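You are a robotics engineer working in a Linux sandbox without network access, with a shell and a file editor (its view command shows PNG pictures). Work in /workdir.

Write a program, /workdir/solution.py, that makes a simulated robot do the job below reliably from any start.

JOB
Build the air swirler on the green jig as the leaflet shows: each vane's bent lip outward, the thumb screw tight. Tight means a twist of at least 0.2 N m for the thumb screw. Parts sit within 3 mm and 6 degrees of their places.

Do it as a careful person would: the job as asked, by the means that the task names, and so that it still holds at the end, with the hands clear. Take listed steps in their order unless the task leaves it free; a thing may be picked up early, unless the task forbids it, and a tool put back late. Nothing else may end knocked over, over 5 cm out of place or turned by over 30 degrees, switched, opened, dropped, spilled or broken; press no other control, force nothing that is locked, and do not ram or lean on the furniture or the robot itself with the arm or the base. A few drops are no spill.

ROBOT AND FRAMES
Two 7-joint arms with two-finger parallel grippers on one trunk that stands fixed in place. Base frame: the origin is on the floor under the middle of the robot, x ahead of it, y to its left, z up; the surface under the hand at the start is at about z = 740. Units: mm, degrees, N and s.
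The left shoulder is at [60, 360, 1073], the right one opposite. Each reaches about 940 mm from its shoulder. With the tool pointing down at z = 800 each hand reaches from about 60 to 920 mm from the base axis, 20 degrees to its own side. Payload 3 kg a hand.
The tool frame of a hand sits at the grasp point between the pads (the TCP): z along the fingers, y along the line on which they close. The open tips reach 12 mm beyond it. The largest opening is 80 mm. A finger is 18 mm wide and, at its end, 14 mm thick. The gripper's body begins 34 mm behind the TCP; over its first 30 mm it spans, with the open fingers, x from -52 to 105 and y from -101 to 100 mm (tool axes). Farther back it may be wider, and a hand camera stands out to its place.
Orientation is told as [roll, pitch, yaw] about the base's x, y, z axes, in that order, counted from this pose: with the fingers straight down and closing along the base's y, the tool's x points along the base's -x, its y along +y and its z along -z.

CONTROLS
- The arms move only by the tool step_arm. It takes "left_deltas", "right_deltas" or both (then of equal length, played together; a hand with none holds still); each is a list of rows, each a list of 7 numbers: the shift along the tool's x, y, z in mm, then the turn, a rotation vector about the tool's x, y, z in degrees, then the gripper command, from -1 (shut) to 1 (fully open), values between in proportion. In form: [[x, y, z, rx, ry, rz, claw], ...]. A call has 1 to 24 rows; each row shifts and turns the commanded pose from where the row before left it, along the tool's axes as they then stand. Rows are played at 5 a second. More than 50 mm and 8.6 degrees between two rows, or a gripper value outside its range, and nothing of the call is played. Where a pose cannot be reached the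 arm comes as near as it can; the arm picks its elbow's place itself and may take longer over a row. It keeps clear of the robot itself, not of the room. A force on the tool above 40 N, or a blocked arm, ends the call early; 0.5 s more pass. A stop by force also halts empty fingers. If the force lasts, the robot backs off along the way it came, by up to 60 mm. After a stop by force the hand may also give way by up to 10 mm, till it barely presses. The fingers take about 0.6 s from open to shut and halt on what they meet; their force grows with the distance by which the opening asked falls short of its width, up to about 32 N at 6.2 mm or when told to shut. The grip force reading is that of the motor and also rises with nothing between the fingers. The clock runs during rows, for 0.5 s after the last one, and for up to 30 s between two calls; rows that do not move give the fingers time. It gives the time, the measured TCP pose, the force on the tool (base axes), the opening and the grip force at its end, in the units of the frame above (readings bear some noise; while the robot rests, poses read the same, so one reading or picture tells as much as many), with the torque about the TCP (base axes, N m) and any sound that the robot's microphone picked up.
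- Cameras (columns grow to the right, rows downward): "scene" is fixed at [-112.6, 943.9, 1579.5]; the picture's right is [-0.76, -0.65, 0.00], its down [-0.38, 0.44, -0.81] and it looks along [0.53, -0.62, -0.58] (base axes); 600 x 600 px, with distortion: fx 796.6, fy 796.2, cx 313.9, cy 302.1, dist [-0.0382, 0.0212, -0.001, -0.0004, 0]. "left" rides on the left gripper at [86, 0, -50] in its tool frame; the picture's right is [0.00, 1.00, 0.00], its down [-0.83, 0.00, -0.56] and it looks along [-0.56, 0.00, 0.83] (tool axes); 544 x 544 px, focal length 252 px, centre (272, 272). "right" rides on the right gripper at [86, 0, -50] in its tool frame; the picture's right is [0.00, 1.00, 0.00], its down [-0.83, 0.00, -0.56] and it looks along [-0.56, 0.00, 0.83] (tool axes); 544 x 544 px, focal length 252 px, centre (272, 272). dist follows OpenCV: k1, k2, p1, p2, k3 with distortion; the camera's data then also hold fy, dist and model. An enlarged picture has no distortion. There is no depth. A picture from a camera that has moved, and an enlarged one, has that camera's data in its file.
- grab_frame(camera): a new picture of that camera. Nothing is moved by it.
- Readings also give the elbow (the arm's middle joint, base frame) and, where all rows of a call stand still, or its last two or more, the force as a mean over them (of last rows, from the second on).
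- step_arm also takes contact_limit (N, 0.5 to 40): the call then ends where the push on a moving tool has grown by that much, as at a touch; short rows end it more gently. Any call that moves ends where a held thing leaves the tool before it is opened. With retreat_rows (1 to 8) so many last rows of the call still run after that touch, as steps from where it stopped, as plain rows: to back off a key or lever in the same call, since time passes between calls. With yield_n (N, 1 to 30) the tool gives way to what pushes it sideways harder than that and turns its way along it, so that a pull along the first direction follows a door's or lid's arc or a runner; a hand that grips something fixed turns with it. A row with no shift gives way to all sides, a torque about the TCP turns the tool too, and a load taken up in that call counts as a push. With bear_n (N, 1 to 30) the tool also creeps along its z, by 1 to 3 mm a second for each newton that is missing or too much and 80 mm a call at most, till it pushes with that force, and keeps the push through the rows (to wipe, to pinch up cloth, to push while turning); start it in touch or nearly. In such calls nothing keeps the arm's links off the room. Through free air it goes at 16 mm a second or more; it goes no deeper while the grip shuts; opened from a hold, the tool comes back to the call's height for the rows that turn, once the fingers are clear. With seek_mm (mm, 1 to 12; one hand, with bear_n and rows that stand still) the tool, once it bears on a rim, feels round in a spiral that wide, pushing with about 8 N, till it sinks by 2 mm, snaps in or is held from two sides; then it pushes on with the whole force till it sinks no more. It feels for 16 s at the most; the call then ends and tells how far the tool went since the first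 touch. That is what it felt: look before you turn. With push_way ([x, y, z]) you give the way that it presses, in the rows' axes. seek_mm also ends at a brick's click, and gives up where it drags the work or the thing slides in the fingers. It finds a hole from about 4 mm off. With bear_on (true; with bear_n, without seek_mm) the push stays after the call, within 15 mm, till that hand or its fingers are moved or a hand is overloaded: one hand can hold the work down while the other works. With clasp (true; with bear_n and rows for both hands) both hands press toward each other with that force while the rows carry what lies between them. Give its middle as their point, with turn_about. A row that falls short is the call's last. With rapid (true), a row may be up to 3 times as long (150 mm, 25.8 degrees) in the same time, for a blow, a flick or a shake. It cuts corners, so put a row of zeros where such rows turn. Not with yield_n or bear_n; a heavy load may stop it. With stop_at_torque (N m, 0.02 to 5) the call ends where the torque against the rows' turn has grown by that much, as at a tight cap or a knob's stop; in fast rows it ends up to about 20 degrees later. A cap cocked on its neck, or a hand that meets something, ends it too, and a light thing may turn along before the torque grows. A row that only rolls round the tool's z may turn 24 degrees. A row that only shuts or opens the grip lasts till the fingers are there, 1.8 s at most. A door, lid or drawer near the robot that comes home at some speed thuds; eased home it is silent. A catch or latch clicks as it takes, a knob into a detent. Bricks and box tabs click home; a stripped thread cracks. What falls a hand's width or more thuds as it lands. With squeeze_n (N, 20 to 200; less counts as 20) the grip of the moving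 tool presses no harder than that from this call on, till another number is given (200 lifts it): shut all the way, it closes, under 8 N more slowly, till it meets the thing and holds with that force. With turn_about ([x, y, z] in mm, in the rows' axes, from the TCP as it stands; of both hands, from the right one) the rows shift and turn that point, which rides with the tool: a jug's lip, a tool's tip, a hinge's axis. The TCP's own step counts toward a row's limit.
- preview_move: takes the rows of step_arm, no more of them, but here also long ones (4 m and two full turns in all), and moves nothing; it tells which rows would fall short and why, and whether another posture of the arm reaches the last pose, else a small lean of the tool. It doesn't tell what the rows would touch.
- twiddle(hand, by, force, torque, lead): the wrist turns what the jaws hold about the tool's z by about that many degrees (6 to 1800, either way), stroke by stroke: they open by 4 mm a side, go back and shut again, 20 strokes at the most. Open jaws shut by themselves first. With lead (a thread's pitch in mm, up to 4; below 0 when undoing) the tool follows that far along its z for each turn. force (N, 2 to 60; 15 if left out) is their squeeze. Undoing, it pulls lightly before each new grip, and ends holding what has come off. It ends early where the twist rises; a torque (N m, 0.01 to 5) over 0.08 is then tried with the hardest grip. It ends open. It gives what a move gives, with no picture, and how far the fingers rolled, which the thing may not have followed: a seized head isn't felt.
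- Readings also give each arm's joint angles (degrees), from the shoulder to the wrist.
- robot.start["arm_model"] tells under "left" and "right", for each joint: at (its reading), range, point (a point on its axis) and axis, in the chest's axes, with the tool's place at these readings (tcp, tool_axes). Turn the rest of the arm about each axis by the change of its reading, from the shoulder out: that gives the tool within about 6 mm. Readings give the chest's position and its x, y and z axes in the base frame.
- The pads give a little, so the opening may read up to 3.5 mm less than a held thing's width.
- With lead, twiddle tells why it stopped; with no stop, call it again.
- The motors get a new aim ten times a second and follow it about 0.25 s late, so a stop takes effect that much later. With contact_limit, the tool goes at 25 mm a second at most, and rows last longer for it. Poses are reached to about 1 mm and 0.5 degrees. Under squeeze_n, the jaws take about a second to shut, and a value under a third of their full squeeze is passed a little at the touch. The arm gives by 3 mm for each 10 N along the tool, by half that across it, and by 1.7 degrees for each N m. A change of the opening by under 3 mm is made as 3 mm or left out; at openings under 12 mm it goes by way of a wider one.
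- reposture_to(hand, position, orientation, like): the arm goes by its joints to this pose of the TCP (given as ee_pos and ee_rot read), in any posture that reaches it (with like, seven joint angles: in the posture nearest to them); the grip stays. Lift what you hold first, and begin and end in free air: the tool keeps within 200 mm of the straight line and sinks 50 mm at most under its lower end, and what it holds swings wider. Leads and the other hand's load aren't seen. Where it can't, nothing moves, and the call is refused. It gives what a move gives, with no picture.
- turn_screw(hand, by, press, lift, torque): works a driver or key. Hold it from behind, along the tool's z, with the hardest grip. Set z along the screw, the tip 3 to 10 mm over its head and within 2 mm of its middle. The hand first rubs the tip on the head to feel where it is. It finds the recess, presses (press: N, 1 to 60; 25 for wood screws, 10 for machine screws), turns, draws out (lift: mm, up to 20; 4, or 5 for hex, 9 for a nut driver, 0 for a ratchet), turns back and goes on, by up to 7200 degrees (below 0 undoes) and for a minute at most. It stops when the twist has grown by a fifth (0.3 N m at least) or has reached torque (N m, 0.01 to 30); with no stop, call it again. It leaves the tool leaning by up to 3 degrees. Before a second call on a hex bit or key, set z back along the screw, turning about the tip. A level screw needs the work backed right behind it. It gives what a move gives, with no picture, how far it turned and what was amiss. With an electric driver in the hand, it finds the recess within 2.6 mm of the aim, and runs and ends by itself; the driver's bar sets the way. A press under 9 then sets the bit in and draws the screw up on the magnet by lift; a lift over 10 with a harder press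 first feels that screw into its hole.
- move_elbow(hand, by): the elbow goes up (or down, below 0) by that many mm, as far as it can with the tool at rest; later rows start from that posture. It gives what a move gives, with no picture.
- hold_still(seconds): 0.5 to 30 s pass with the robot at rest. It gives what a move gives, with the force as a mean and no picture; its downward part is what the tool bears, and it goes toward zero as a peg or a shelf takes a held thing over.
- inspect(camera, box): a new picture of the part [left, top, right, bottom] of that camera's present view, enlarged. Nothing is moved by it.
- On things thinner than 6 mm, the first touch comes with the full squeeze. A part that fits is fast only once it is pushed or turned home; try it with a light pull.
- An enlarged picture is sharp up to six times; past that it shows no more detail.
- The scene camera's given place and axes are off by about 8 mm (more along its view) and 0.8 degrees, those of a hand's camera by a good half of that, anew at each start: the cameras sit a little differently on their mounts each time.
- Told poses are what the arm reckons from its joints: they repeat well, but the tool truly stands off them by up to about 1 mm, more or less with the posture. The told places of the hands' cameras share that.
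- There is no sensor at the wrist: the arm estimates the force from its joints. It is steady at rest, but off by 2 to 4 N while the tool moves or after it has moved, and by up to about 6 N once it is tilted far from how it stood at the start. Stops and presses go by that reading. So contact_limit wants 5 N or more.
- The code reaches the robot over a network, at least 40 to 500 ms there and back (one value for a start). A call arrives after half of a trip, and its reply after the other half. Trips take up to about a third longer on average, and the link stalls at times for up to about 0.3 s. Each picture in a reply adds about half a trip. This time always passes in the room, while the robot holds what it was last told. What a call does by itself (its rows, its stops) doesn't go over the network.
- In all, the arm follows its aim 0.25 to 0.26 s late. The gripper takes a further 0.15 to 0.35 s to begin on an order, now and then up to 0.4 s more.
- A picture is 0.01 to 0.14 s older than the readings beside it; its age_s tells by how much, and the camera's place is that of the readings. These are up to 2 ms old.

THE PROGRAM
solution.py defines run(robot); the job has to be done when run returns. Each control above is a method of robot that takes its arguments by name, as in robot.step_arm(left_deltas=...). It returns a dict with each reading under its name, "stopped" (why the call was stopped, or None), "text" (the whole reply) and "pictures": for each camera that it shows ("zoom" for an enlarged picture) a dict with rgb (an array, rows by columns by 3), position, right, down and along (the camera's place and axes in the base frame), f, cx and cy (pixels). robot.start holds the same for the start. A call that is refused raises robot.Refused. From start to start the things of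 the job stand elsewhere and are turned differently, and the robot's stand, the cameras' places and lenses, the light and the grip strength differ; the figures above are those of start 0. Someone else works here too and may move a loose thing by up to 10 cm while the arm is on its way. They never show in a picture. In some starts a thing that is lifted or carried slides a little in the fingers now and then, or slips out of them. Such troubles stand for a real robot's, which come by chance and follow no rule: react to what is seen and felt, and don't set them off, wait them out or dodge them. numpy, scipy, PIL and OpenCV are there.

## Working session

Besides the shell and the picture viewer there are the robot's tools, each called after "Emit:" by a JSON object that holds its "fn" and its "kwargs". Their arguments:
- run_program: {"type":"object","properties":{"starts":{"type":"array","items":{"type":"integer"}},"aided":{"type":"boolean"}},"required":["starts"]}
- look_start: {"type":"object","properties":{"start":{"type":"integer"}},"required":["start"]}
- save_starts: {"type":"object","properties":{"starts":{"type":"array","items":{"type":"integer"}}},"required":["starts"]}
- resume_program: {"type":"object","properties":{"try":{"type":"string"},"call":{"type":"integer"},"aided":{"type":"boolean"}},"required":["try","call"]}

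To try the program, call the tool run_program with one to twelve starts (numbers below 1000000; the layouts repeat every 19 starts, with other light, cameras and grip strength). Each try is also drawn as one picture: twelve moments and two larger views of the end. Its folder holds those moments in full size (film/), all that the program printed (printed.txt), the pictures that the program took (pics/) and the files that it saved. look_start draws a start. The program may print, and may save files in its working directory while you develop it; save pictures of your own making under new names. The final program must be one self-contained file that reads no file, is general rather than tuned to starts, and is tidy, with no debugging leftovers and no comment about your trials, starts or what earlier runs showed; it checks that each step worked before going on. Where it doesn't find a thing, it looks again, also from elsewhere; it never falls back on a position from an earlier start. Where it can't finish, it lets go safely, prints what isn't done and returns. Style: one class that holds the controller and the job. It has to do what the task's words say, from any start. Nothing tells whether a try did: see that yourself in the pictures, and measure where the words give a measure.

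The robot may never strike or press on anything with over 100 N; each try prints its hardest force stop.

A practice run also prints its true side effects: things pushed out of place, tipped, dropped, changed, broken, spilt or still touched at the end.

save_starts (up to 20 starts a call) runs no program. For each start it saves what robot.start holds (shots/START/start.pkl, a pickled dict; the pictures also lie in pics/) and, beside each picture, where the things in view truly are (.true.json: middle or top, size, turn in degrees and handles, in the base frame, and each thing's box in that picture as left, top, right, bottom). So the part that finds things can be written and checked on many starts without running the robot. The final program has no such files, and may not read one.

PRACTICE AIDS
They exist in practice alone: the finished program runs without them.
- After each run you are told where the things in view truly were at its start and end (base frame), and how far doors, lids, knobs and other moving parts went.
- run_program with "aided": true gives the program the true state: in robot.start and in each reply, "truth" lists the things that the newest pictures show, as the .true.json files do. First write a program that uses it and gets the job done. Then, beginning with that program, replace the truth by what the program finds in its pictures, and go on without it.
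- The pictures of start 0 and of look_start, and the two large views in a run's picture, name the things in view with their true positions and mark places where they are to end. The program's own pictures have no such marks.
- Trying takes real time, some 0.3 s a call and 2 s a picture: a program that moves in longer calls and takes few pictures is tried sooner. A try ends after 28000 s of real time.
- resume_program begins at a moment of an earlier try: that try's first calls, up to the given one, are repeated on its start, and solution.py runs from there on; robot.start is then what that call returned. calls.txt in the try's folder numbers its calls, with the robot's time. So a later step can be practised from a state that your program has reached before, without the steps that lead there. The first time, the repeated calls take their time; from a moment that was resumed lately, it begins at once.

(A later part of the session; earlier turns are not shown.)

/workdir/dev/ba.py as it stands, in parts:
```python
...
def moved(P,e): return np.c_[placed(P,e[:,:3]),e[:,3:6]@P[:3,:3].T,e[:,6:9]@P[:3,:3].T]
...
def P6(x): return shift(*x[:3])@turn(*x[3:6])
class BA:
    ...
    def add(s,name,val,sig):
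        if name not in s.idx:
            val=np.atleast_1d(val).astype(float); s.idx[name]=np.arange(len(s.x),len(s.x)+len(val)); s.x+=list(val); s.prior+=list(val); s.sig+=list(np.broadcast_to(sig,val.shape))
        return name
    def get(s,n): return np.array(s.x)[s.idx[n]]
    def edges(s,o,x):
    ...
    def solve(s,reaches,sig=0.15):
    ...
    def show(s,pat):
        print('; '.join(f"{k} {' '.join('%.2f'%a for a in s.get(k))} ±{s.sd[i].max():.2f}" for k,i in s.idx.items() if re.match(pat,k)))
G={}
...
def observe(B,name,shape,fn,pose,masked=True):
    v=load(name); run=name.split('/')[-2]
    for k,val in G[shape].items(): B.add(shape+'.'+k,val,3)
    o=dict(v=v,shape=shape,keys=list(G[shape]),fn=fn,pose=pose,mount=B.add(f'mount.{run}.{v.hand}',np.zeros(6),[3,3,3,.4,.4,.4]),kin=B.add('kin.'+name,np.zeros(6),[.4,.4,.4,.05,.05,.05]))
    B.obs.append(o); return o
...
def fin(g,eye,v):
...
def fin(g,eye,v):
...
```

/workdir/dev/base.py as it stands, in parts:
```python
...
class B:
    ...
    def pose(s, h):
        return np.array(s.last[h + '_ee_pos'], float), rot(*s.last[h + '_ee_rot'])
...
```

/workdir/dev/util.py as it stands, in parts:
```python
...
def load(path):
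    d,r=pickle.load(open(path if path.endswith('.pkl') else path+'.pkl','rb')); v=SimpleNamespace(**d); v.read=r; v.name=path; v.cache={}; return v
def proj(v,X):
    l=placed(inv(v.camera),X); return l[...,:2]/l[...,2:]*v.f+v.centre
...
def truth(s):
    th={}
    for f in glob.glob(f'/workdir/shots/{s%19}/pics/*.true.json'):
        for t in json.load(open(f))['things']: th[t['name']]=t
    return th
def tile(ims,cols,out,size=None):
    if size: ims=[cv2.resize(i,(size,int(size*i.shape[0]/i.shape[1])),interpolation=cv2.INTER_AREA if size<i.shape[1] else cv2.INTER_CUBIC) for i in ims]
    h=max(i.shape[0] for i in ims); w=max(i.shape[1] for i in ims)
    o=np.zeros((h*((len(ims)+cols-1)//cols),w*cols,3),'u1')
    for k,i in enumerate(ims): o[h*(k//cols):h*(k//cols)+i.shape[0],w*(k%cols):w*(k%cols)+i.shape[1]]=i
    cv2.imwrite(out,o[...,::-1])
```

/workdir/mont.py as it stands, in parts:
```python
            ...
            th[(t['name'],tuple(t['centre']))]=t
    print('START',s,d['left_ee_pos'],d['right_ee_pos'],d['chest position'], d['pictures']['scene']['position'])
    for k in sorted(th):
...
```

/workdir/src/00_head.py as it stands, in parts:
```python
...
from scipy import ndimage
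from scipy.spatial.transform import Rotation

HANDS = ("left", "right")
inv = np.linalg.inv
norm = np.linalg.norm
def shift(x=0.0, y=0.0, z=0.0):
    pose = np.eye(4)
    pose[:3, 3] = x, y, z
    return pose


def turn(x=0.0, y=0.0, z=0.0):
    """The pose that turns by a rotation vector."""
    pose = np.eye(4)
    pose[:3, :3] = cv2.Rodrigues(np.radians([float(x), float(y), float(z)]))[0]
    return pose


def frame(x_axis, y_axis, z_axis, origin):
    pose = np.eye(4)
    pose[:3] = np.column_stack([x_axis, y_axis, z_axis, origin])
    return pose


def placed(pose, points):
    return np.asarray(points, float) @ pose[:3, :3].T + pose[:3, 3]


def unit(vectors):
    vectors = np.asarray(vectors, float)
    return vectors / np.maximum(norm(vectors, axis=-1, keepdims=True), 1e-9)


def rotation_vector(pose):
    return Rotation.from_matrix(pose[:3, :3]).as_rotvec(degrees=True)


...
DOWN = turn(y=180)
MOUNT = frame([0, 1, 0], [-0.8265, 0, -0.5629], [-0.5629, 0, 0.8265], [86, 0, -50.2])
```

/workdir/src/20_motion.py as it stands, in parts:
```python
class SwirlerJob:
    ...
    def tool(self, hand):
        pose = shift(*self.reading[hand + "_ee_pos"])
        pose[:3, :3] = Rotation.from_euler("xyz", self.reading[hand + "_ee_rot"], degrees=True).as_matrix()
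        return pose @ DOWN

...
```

View /tmp/a.png

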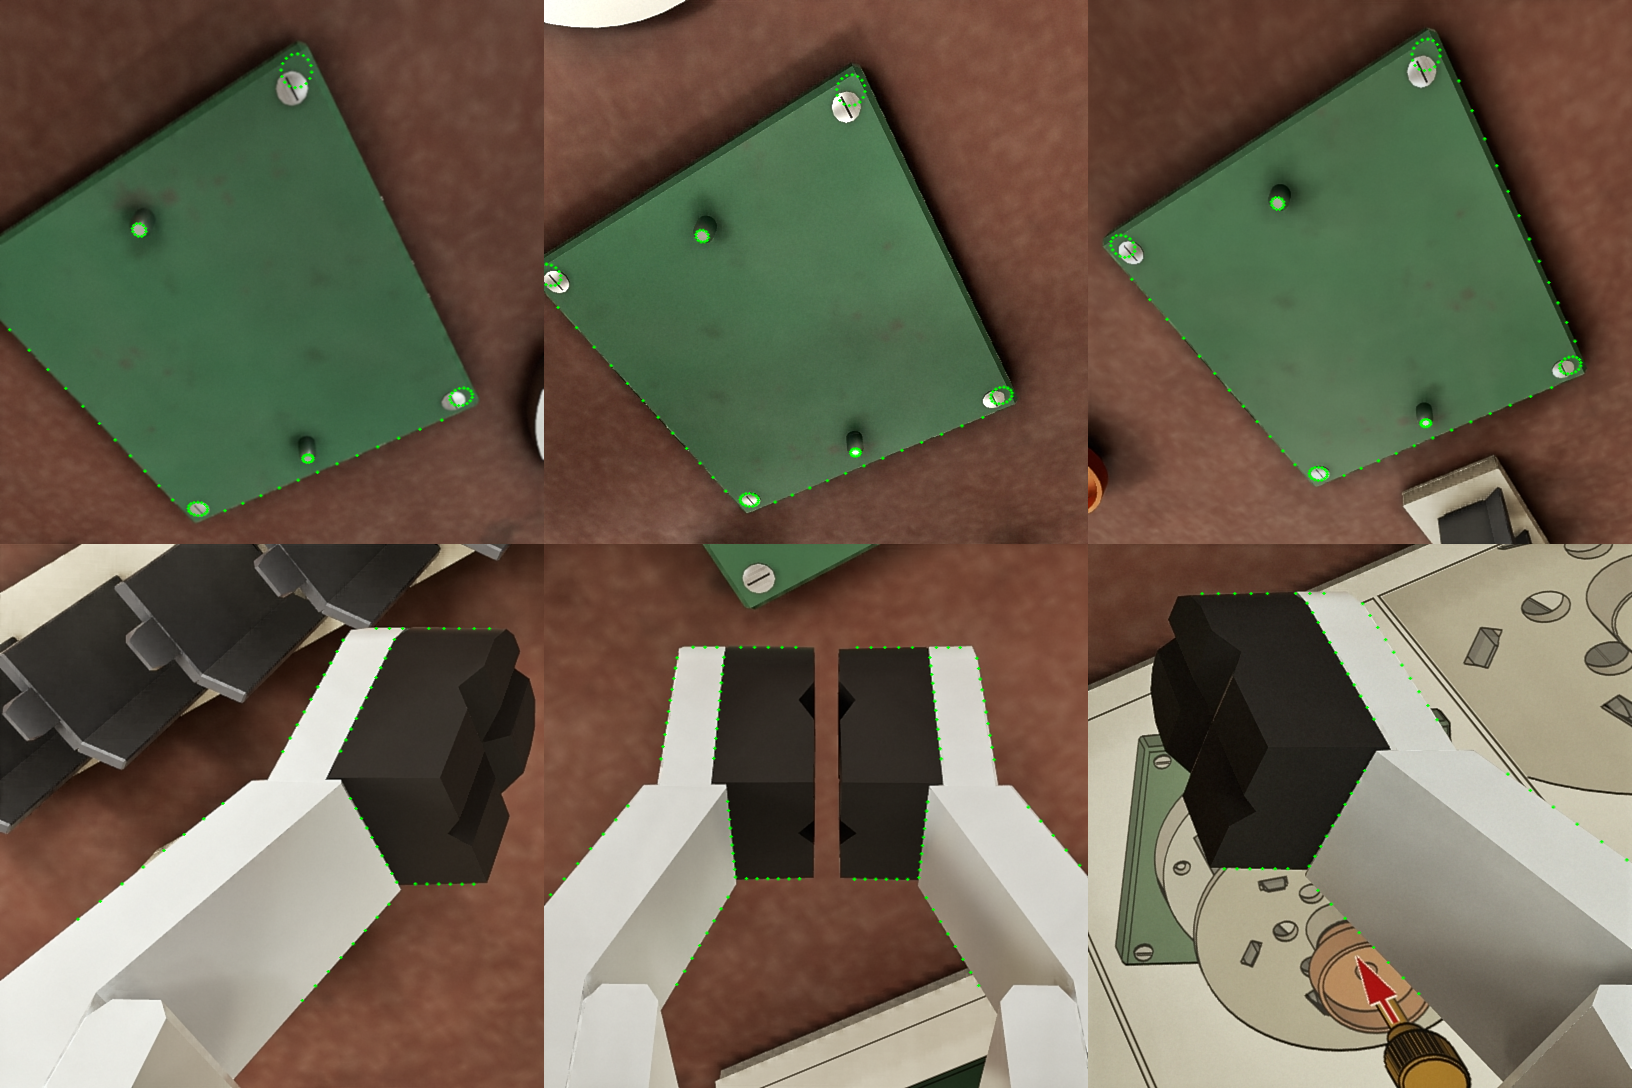

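```bash
cd /workdir/dev; cat >> ba.py <<'E'
def restore(path):
    X=pickle.load(open(path,'rb'))
    for k in G:
        for n in G[k]:
            if k+'.'+n in X: G[k][n]=float(X[k+'.'+n][0])
    return X
def warm(B,X):
    for k,i in B.idx.items():
        if k in X and k.split('.')[0] in ('mount','kin','pose'):
            for a,b in zip(i,X[k]): B.x[a]=b
def coarse_mount(views):
    g=SimpleNamespace(**G['fin']); best=0
    D=np.array(list(itertools.product(np.arange(-9,9.1,.75),np.arange(-9,9.1,.75),np.arange(-24,24.1,1.5)))); S=0
    for v in views:
        E,_=fin(g,None,v); E=moved(inv(MOUNT),E); gr=cv2.GaussianBlur(v.rgb.astype('f4').mean(2),(0,0),5); gx=cv2.Sobel(gr,-1,1,0);gy=cv2.Sobel(gr,-1,0,1)
        n=unit((E[:,:2]+.2*E[:,6:8])/(E[:,2:3]+.2*E[:,8:9])-E[:,:2]/E[:,2:3]); t=unit((E[:,:2]+.2*E[:,3:5])/(E[:,2:3]+.2*E[:,5:6])-E[:,:2]/E[:,2:3]); n=unit(n-t*(n*t).sum(1)[:,None])
        L=E[None,:,:3]-D[:,None]; p=np.round(L[...,:2]/L[...,2:]*v.f+v.centre).astype(int); ok=((p>=0)&(p<544)).all(2); p=np.clip(p,0,543)
        S=S+(np.clip(gx[p[...,1],p[...,0]]*n[:,0]+gy[p[...,1],p[...,0]]*n[:,1],-40,40)*ok).sum(1)
    return np.r_[D[S.argmax()],0,0,0]
E
cat > g5.py <<'E'
from ba import *
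X=restore('/tmp/ba2.pkl'); SS=(0,1,5,8,11)
G['jig'].update(sx=61.8,sy=66.8,sz=10.7,hz=9.5)
B=BA(); B.add('back.R',65.5,.02); B.add('back.t',10,.02)
F=BA()
for k,val in G['fin'].items(): F.add('fin.'+k,val,.001)
for s in SS:
    run=f'/workdir/runs/007_start{s}'
    for h in HANDS:
        fs=sorted(glob.glob(f'{run}/fin_{h}*.pkl'))
        m=F.add(f'mount.007_start{s}.{h}',np.zeros(6),[4,4,12,.4,.4,.4])
        for i,a in zip(F.idx[m],coarse_mount([load(f) for f in fs])): F.x[i]=a
        for f in fs: observe(F,f,'fin',fin,None)
F.solve([1.5,1,1,.6,.6,.4,.3,.3]); F.show('mount.*left')
for s in SS: X[f'mount.007_start{s}.right']=F.get(f'mount.007_start{s}.right')
for s in SS:
    T=truth(s); run=f'/workdir/runs/007_start{s}'
    for h in HANDS: B.add(f'mount.007_start{s}.{h}',np.zeros(6),[4,4,12,.4,.4,.4])
    for k,key,fn in (('back','back plate',back),('shroud','shroud plate',shroud)):
        p=B.add(f'pose.{k}{s}',[*T[key]['centre'][:2],740,0,0,T[key]['yaw']],[.35,.35,.01,.001,.001,.4])
        for f in sorted(glob.glob(f'{run}/{k}?.pkl')): observe(B,f,k,fn,p)
    p=B.add(f'pose.jig{s}',[*np.round(X[f'pose.jig{s}'][:2]/10)*10,740,0,0,0],[.01,.01,.01,.001,.001,.01]); del X[f'pose.jig{s}']
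    for f in sorted(glob.glob(f'{run}/jig_??.pkl')): observe(B,f,'jig',jig,p)
    for f in sorted(glob.glob(f'{run}/fin_*.pkl')): observe(B,f,'fin',fin,None)
warm(B,X)
B.solve([2,2,1.5,1,1,.6,.6,.4,.4,.3]); B.show('back|shroud|jig|fin'); B.show('mount')
K=np.array([B.get(k) for k in B.idx if k.startswith('kin') and 'fin' not in k]); print('kin rms',K.std(0).round(3))
for sh in G: print(sh,[round(float(np.median(np.abs(o['r']))),2) for o in B.obs if o['shape']==sh])
pickle.dump({k:B.get(k) for k in B.idx},open('/workdir/dev/ba3.pkl','wb'))
restore('/workdir/dev/ba3.pkl')
F2=BA()
for k,val in G['fin'].items(): F2.add('fin.'+k,val,.001)
for k in F.idx:
    if k.startswith('mount'): F2.add(k,np.zeros(6),[4,4,12,.4,.4,.4])
for o in F.obs: observe(F2,o['v'].name,'fin',fin,None)
warm(F2,{k:F.get(k) for k in F.idx}); F2.solve([.6,.4,.3,.3],sig=.1)
for k in F2.idx:
    if k.startswith('mount'):
        D=MOUNT@P6(F2.get(k))@inv(MOUNT@P6(B.get(k))); print(k,'err at tcp',placed(D,[0,0,0]).round(2),'at 40',(placed(D,[0,0,40])-[0,0,40]).round(2),'rot',rotation_vector(D).round(2))
E
time python3 g5.py
```

```text
med res 0.034
mount.007_start0.left -0.32 -1.88 14.22 0.25 0.05 0.14 ±0.31; mount.007_start1.left 3.38 -1.77 0.22 0.02 -0.11 0.07 ±0.24; mount.007_start5.left -0.58 -1.71 -8.10 -0.40 -0.42 0.04 ±0.22; mount.007_start8.left -1.39 4.72 -1.31 0.21 0.11 0.11 ±0.23; mount.007_start11.left 0.25 4.05 -7.59 -0.05 0.11 -0.73 ±0.22
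med res 0.031
back.R 65.49 ±0.02; back.t 10.00 ±0.02; back.rh 56.39 ±0.02; back.hr 3.95 ±0.00; back.rs 41.28 ±0.02; back.a 18.00 ±0.01; back.d 52.00 ±0.05; back.l 21.00 ±0.02; back.w 3.68 ±0.01; back.top 63.80 ±0.03; back.tr 4.31 ±0.01; back.ti 4.30 ±3.00; back.r2 9.03 ±0.01; back.r1 13.07 ±0.01; shroud.R 65.42 ±0.10; shroud.t 2.28 ±0.27; shroud.rh 24.14 ±0.04; shroud.ha 2.04 ±0.18; shroud.hr 5.39 ±0.01; shroud.rs 41.25 ±0.06; shroud.a 18.04 ±0.18; shroud.d 52.00 ±0.10; shroud.l 12.86 ±0.03; shroud.w 5.03 ±0.01; shroud.top 12.17 ±0.26; shroud.tr 9.55 ±0.02; shroud.ti 9.54 ±0.02; jig.sx 61.30 ±0.06; jig.sy 66.33 ±0.06; jig.sr 4.49 ±0.01; jig.sz 12.25 ±0.21; jig.py 56.27 ±0.05; jig.pz 21.43 ±0.20; jig.pr 2.15 ±0.01; jig.hx 70.38 ±0.06; jig.hy 75.47 ±0.07; jig.hz 9.31 ±0.21; fin.d1 9.43 ±0.02; fin.d1b 9.44 ±0.02; fin.x1 9.23 ±0.09; fin.zt 10.65 ±0.29; fin.xt 7.15 ±0.36; fin.d3 14.45 ±0.02; fin.d3b 14.37 ±0.02; fin.x3 9.13 ±0.10; fin.d4 8.03 ±0.02; fin.d4b 8.03 ±0.02; fin.z4 -6.64 ±0.11; fin.z7 -6.04 ±0.18; fin.x7 -8.70 ±0.32; fin.d6 16.84 ±0.10; fin.d6b 22.79 ±0.12; fin.x6 9.83 ±0.12; fin.d8 8.95 ±0.07; fin.d8b 13.20 ±0.07; fin.x8 -9.01 ±0.12
mount.007_start0.left -0.21 -1.88 14.50 0.26 0.00 0.21 ±0.11; mount.007_start0.right -2.51 -1.75 -3.60 -0.26 -0.27 -0.25 ±0.12; mount.007_start1.left 3.38 -1.88 0.47 -0.02 -0.11 0.07 ±0.11; mount.007_start1.right -2.74 0.28 2.04 0.42 0.04 -0.02 ±0.12; mount.007_start5.left -0.56 -1.91 -7.77 -0.48 -0.43 0.05 ±0.11; mount.007_start5.right 0.98 -2.25 -9.39 0.13 0.02 0.75 ±0.12; mount.007_start8.left -1.35 4.93 -1.18 0.38 0.09 0.12 ±0.11; mount.007_start8.right 3.17 1.12 -4.09 -0.01 0.29 0.10 ±0.12; mount.007_start11.left 0.31 3.93 -7.32 -0.10 0.08 -0.72 ±0.11; mount.007_start11.right -1.57 -2.46 -12.33 -0.20 -0.05 0.31 ±0.12
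kin rms [0.49  0.451 0.337 0.034 0.033 0.014]
back [0.04, 0.03, 0.03, 0.03, 0.04, 0.03, 0.03, 0.03, 0.02, 0.02, 0.02, 0.03, 0.02, 0.02, 0.02, 0.03, 0.03, 0.03, 0.02, 0.02, 0.03, 0.02, 0.03, 0.03]
shroud [0.03, 0.03, 0.04, 0.03, 0.03, 0.03, 0.02, 0.02, 0.03, 0.03, 0.03, 0.03, 0.02, 0.02, 0.03]
jig [0.05, 0.05, 0.06, 0.05, 0.04, 0.09, 0.06, 0.09, 0.08, 0.05, 0.04, 0.06, 0.06, 0.03, 0.03, 0.04, 0.06, 0.06, 0.04, 0.03, 0.04, 0.04, 0.03, 0.05, 0.04, 0.07, 0.06, 0.04, 0.04, 0.05, 0.06, 0.03, 0.55, 0.27, 0.08, 0.06, 0.05, 0.03, 0.05, 0.06, 0.04, 0.03, 0.04, 0.06, 0.06]
fin [0.03, 0.03, 0.06, 0.05, 0.03, 0.03, 0.05, 0.03, 0.03, 0.03, 0.04, 0.04, 0.03, 0.04, 0.04, 0.03, 0.06, 0.02, 0.04, 0.05, 0.03, 0.04, 0.03, 0.04, 0.03, 0.03, 0.04, 0.03, 0.03, 0.04]
med res 0.032
mount.007_start0.left err at tcp [ 0.03 -0.01 -0.03] at 40 [ 0.    0.   -0.03] rot [-0.01 -0.04 -0.08]
mount.007_start0.right err at tcp [ 0.02  0.   -0.01] at 40 [ 0.08 -0.   -0.01] rot [0.   0.08 0.03]
mount.007_start1.left err at tcp [-0.03  0.    0.02] at 40 [-0.04  0.01  0.02] rot [-0.   -0.01  0.01]
mount.007_start1.right err at tcp [ 0.01 -0.02 -0.03] at 40 [-0.05  0.01 -0.03] rot [-0.05 -0.09 -0.12]
mount.007_start5.left err at tcp [ 0.01 -0.   -0.01] at 40 [ 0.   -0.   -0.01] rot [ 0. -0.  0.]
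mount.007_start5.right err at tcp [-0.    0.01 -0.  ] at 40 [-0.  0. -0.] rot [ 0.01 -0.    0.06]
mount.007_start8.left err at tcp [-0.01 -0.    0.01] at 40 [-0.14  0.01  0.01] rot [-0.01 -0.18 -0.02]
mount.007_start8.right err at tcp [ 0.03  0.01 -0.01] at 40 [ 0.15  0.03 -0.01] rot [-0.02  0.17  0.04]
mount.007_start11.left err at tcp [-0.01 -0.01  0.02] at 40 [-0.02  0.01  0.02] rot [-0.02 -0.   -0.05]
mount.007_start11.right err at tcp [-0.03 -0.    0.02] at 40 [-0.07  0.    0.02] rot [-0.   -0.05  0.  ]
real	0m33.405s
user	0m33.122s
sys	0m0.768s
```

```bash
cd /workdir; sed -i 's/^from scipy.spatial.transform import Rotation/from scipy.spatial import ConvexHull\nfrom scipy.spatial.transform import Rotation/' src/00_head.py; cat > src/05_shapes.py <<'E'


# Shapes. An edge sample is a row of: point, direction along the edge, direction toward its brighter side.

def line(start, end, count, brighter):
    start, end = np.array(start, float), np.array(end, float)
    points = start + (end - start) * ((np.arange(count) + 0.5) / count)[:, None]
    return np.hstack([points, np.tile([*unit(end - start), *brighter], (count, 1))])


def ring(radius, z, count):
    angles = (np.arange(count) + 0.5) * 2 * np.pi / count
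    return np.column_stack([radius * np.cos(angles), radius * np.sin(angles), np.full(count, float(z))])


def circle(radius, z, count, inside):
    """Edge samples round a disc that is brighter (inside 1) or darker (-1) than its surroundings."""
    out = ring(1.0, 0.0, count)
    return np.hstack([ring(radius, z, count), np.cross([0, 0, 1], out), -inside * out])


def oblong(length, width, z, counts, inside):
    x, y = length / 2, width / 2
    return np.vstack([line([0.4 - x, side * y, z], [x - 0.4, side * y, z], counts[0], [0, -side * inside, 0])
                      for side in (-1, 1)]
                     + [line([side * x, 0.6 - y, z], [side * x, y - 0.6, z], counts[1], [-side * inside, 0, 0])
                        for side in (-1, 1)])


def carried(pose, edges):
    return np.hstack([placed(pose, edges[:, :3]), edges[:, 3:6] @ pose[:3, :3].T, edges[:, 6:] @ pose[:3, :3].T])


def sixfold(*edges):
    return np.vstack([carried(turn(z=60 * k), np.vstack(edges)) for k in range(6)])


def corners(xs, ys, zs):
    return np.array(list(itertools.product(xs, ys, zs)), float)


def solid(*points):
    """The convex hull of points: its planes, and its edges with the two faces that meet there."""
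    hull = ConvexHull(np.vstack(points))
    ends, faces = [], []
    for i, j in np.ndindex(hull.neighbors.shape):
        k = hull.neighbors[i, j]
        if i < k and hull.equations[i, :3] @ hull.equations[k, :3] < 0.9999:
            ends.append(hull.points[np.delete(hull.simplices[i], j)])
            faces.append(hull.equations[[i, k]])
    return SimpleNamespace(planes=np.unique(hull.equations.round(4), axis=0), ends=np.array(ends),
                           faces=np.array(faces), points=hull.points[hull.vertices])


def lathed(*profile, sides=40):
    return solid(*[ring(radius, z, sides) for radius, z in profile])


def shape(solids, marks=None, tint="light", outline=None, spacing=3.0):
    """A thing's solids, the edges marked on it, and whether its outline is brighter (1), darker (-1) or either (0)."""
    return SimpleNamespace(solids=solids, marks=np.zeros((0, 9)) if marks is None else marks, tint=tint,
                           outline=outline, spacing=spacing,
                           points=np.vstack([part.points for part in solids]) if solids else marks[:, :3])


def crosses(solids, starts, ends, slack=0.0):
    """Which of the straight lines pass through one of the solids, grown by slack."""
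    hit = np.zeros(len(starts), bool)
    for part in solids:
        depth = starts @ part.planes[:, :3].T + part.planes[:, 3] - slack
        rate = (ends - starts) @ part.planes[:, :3].T
        share = -depth / np.where(np.abs(rate) < 1e-9, 1e-9, rate)
        enter = np.where(rate < -1e-9, share, 0).max(1)
        leave = np.where(rate >= -1e-9, share, 1).min(1)
        hit |= np.maximum(enter, 0) < np.minimum(leave, 1)
    return hit


def outline_edges(model, eye):
    """Edge samples along the outline of a shape as it is seen from a point."""
    found = [np.zeros((0, 9))]
    for part in model.solids:
        front = part.faces[..., :3] @ eye + part.faces[..., 3] > 0
        rim = front[:, 0] != front[:, 1]
        starts, ways = part.ends[rim, 0], part.ends[rim, 1] - part.ends[rim, 0]
        counts = np.maximum(1, np.round(norm(ways, axis=1) / model.spacing)).astype(int)
        index = np.repeat(np.arange(len(counts)), counts)
        shares = (np.arange(len(index)) - np.repeat(np.cumsum(counts) - counts, counts) + 0.5) / counts[index]
        points, along = starts[index] + ways[index] * shares[:, None], unit(ways[index])
        out = unit(np.cross(along, points - eye))
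        out *= np.sign(np.sum(out * (points - part.points.mean(0)), axis=1))[:, None]
        free = ~crosses(model.solids, eye + 3 * (points + 0.5 * out - eye), eye)
        found.append(np.hstack([points, along, -model.outline * out])[free])
    return np.vstack(found)
E
cat >> dev/ba.py <<'E'
exec(open('/workdir/src/05_shapes.py').read())
def load_old(path,hand,opening):
    d=pickle.load(open(path,'rb')); p=d['pic']
    told=frame(p['right'],p['down'],p['along'],p['position']); told[:3,:3]=Rotation.from_matrix(told[:3,:3]).as_matrix()
    return SimpleNamespace(rgb=p['rgb'],f=p['f'],centre=np.array([p['cx'],p['cy']])-.5,hand=hand,tool=told@inv(MOUNT),camera=told,opening=opening,name=path,read=d['read'],cache={})
def overlay(v,E,scale=1,col=(0,255,0),im=None):
    if im is None: im=cv2.resize(v.rgb,None,fx=scale,fy=scale,interpolation=cv2.INTER_CUBIC)
    for p in proj(v,E[:,:3]): cv2.circle(im,tuple(np.round(((p+.5)*scale-.5)*16).astype(int).tolist()),16,col,-1,cv2.LINE_AA,4)
    return im
E
cat > dev/g6.py <<'E'
from ba import *
X=restore('/workdir/dev/ba3.pkl')
ims=[]
# rectify side views onto the vane's mid-plane (tool y=0 of the right hand)
for n,ax in (('side',0),('side2',1)):
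    v=load_old(f'/workdir/runs/003_start0/{n}.pkl','left',80); v.camera=v.tool@MOUNT@P6(X['mount.007_start0.left'])
    r=v.read; T=shift(*r['right_ee_pos']); T[:3,:3]=Rotation.from_euler('xyz',r['right_ee_rot'],degrees=True).as_matrix(); T=T@DOWN
    g=np.arange(-32,32,.08); P=np.zeros((len(g),len(g),3)); P[...,ax]=g[None,:]; P[...,2]=g[:,None]+12
    if ax: P[...,0]=-8
    p=proj(v,placed(T,P)).astype('f4'); im=cv2.remap((255*(v.rgb/255.)**.6).astype('u1'),p[...,0],p[...,1],cv2.INTER_CUBIC)
    for a in range(-30,31,5):
        i=int((a+32)/.08); im[::4,i]=(0,255,0); cv2.putText(im,str(a),(i,12),0,.4,(255,255,0))
    for a in range(-15,45,5):
        i=int((a-12+32)/.08); im[i,::4]=(0,255,0); cv2.putText(im,str(a),(0,i),0,.4,(255,255,0))
    ims.append(im)
tile(ims,2,'/tmp/a.png')
E
cd dev; python3 g6.py
```

```text
(no output)
```

View /tmp/a.png

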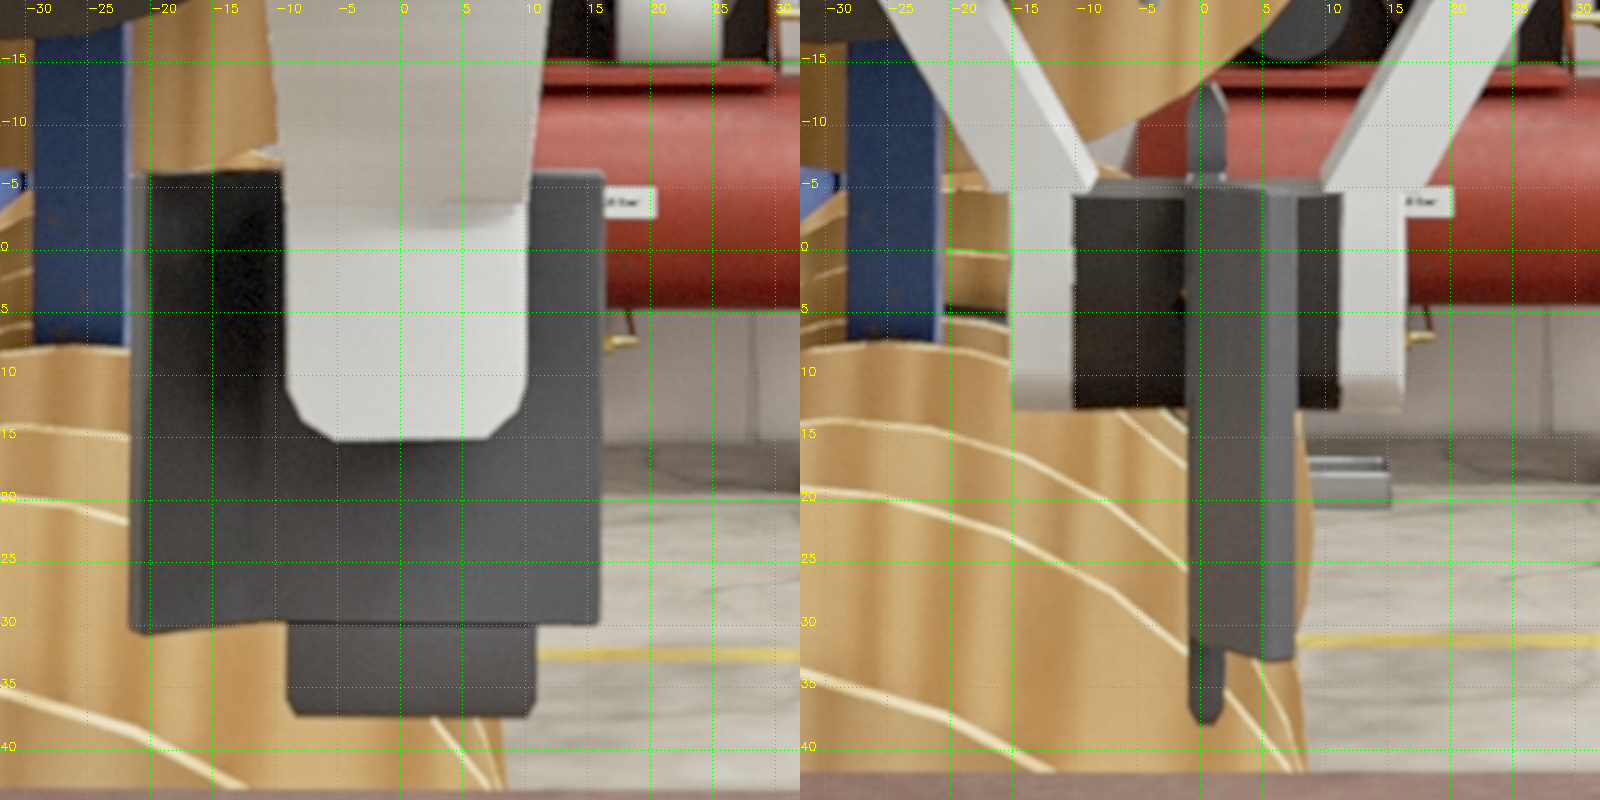

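```bash
cd /workdir; ls; ls src dev runs; wc -l src/* dev/*.py; cat src/00_head.py src/05_shapes.py
```

```text
dev
mont.py
pics
runs
shots
solution.py
src
start0
dev:
ba.py
ba3.pkl
base.py
collect.py
e1.py
e2.py
e3.py
e4.py
g1.py
g2.py
g3.py
g4.py
g5.py
g6.py
jigs.py
tile.py
util.py

runs:
002_start0
003_start0
004_start0
005_start0
006_start0
006_start1
006_start13
007_start0
007_start1
007_start11
007_start5
007_start8

src:
00_head.py
05_shapes.py
20_motion.py
   65 src/00_head.py
   94 src/05_shapes.py
  154 src/20_motion.py
  163 dev/ba.py
   62 dev/base.py
   52 dev/collect.py
   27 dev/e1.py
   27 dev/e2.py
   26 dev/e3.py
   38 dev/e4.py
   19 dev/g1.py
   21 dev/g2.py
    9 dev/g3.py
   42 dev/g4.py
   39 dev/g5.py
   16 dev/g6.py
   25 dev/jigs.py
   12 dev/tile.py
   22 dev/util.py
  913 total
"""Builds the air swirler on the green jig: back plate, six vanes, shroud plate, flame cone, thumb screw.

Poses are 4 x 4 matrices in the base frame; lengths are in mm and angles in degrees.
"""
import itertools
import math
from types import SimpleNamespace

import cv2
import numpy as np
from scipy import ndimage
from scipy.spatial import ConvexHull
from scipy.spatial.transform import Rotation

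HANDS = ("left", "right")
inv = np.linalg.inv
norm = np.linalg.norm


def shift(x=0.0, y=0.0, z=0.0):
    pose = np.eye(4)
    pose[:3, 3] = x, y, z
    return pose


def turn(x=0.0, y=0.0, z=0.0):
    """The pose that turns by a rotation vector."""
    pose = np.eye(4)
    pose[:3, :3] = cv2.Rodrigues(np.radians([float(x), float(y), float(z)]))[0]
    return pose


def frame(x_axis, y_axis, z_axis, origin):
    pose = np.eye(4)
    pose[:3] = np.column_stack([x_axis, y_axis, z_axis, origin])
    return pose


def placed(pose, points):
    return np.asarray(points, float) @ pose[:3, :3].T + pose[:3, 3]


def unit(vectors):
    vectors = np.asarray(vectors, float)
    return vectors / np.maximum(norm(vectors, axis=-1, keepdims=True), 1e-9)


def rotation_vector(pose):
    return Rotation.from_matrix(pose[:3, :3]).as_rotvec(degrees=True)


def heading(pose):
    return math.degrees(math.atan2(pose[1, 0], pose[0, 0]))


def lean(pose):
    return math.degrees(math.acos(min(1.0, abs(pose[2, 2]))))


def wrapped(angle, period=360.0):
    return (angle + period / 2) % period - period / 2


DOWN = turn(y=180)
MOUNT = frame([0, 1, 0], [-0.8265, 0, -0.5629], [-0.5629, 0, 0.8265], [86, 0, -50.2])


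# Shapes. An edge sample is a row of: point, direction along the edge, direction toward its brighter side.

def line(start, end, count, brighter):
    start, end = np.array(start, float), np.array(end, float)
    points = start + (end - start) * ((np.arange(count) + 0.5) / count)[:, None]
    return np.hstack([points, np.tile([*unit(end - start), *brighter], (count, 1))])


def ring(radius, z, count):
    angles = (np.arange(count) + 0.5) * 2 * np.pi / count
    return np.column_stack([radius * np.cos(angles), radius * np.sin(angles), np.full(count, float(z))])


def circle(radius, z, count, inside):
    """Edge samples round a disc that is brighter (inside 1) or darker (-1) than its surroundings."""
    out = ring(1.0, 0.0, count)
    return np.hstack([ring(radius, z, count), np.cross([0, 0, 1], out), -inside * out])


def oblong(length, width, z, counts, inside):
    x, y = length / 2, width / 2
    return np.vstack([line([0.4 - x, side * y, z], [x - 0.4, side * y, z], counts[0], [0, -side * inside, 0])
                      for side in (-1, 1)]
                     + [line([side * x, 0.6 - y, z], [side * x, y - 0.6, z], counts[1], [-side * inside, 0, 0])
                        for side in (-1, 1)])


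def carried(pose, edges):
    return np.hstack([placed(pose, edges[:, :3]), edges[:, 3:6] @ pose[:3, :3].T, edges[:, 6:] @ pose[:3, :3].T])


def sixfold(*edges):
    return np.vstack([carried(turn(z=60 * k), np.vstack(edges)) for k in range(6)])


def corners(xs, ys, zs):
    return np.array(list(itertools.product(xs, ys, zs)), float)


def solid(*points):
    """The convex hull of points: its planes, and its edges with the two faces that meet there."""
    hull = ConvexHull(np.vstack(points))
    ends, faces = [], []
    for i, j in np.ndindex(hull.neighbors.shape):
        k = hull.neighbors[i, j]
        if i < k and hull.equations[i, :3] @ hull.equations[k, :3] < 0.9999:
            ends.append(hull.points[np.delete(hull.simplices[i], j)])
            faces.append(hull.equations[[i, k]])
    return SimpleNamespace(planes=np.unique(hull.equations.round(4), axis=0), ends=np.array(ends),
                           faces=np.array(faces), points=hull.points[hull.vertices])


def lathed(*profile, sides=40):
    return solid(*[ring(radius, z, sides) for radius, z in profile])


def shape(solids, marks=None, tint="light", outline=None, spacing=3.0):
    """A thing's solids, the edges marked on it, and whether its outline is brighter (1), darker (-1) or either (0)."""
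    return SimpleNamespace(solids=solids, marks=np.zeros((0, 9)) if marks is None else marks, tint=tint,
                           outline=outline, spacing=spacing,
                           points=np.vstack([part.points for part in solids]) if solids else marks[:, :3])


def crosses(solids, starts, ends, slack=0.0):
    """Which of the straight lines pass through one of the solids, grown by slack."""
    hit = np.zeros(len(starts), bool)
    for part in solids:
        depth = starts @ part.planes[:, :3].T + part.planes[:, 3] - slack
        rate = (ends - starts) @ part.planes[:, :3].T
        share = -depth / np.where(np.abs(rate) < 1e-9, 1e-9, rate)
        enter = np.where(rate < -1e-9, share, 0).max(1)
        leave = np.where(rate >= -1e-9, share, 1).min(1)
        hit |= np.maximum(enter, 0) < np.minimum(leave, 1)
    return hit


def outline_edges(model, eye):
    """Edge samples along the outline of a shape as it is seen from a point."""
    found = [np.zeros((0, 9))]
    for part in model.solids:
        front = part.faces[..., :3] @ eye + part.faces[..., 3] > 0
        rim = front[:, 0] != front[:, 1]
        starts, ways = part.ends[rim, 0], part.ends[rim, 1] - part.ends[rim, 0]
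        counts = np.maximum(1, np.round(norm(ways, axis=1) / model.spacing)).astype(int)
        index = np.repeat(np.arange(len(counts)), counts)
        shares = (np.arange(len(index)) - np.repeat(np.cumsum(counts) - counts, counts) + 0.5) / counts[index]
        points, along = starts[index] + ways[index] * shares[:, None], unit(ways[index])
        out = unit(np.cross(along, points - eye))
        out *= np.sign(np.sum(out * (points - part.points.mean(0)), axis=1))[:, None]
        free = ~crosses(model.solids, eye + 3 * (points + 0.5 * out - eye), eye)
        found.append(np.hstack([points, along, -model.outline * out])[free])
    return np.vstack(found)
```

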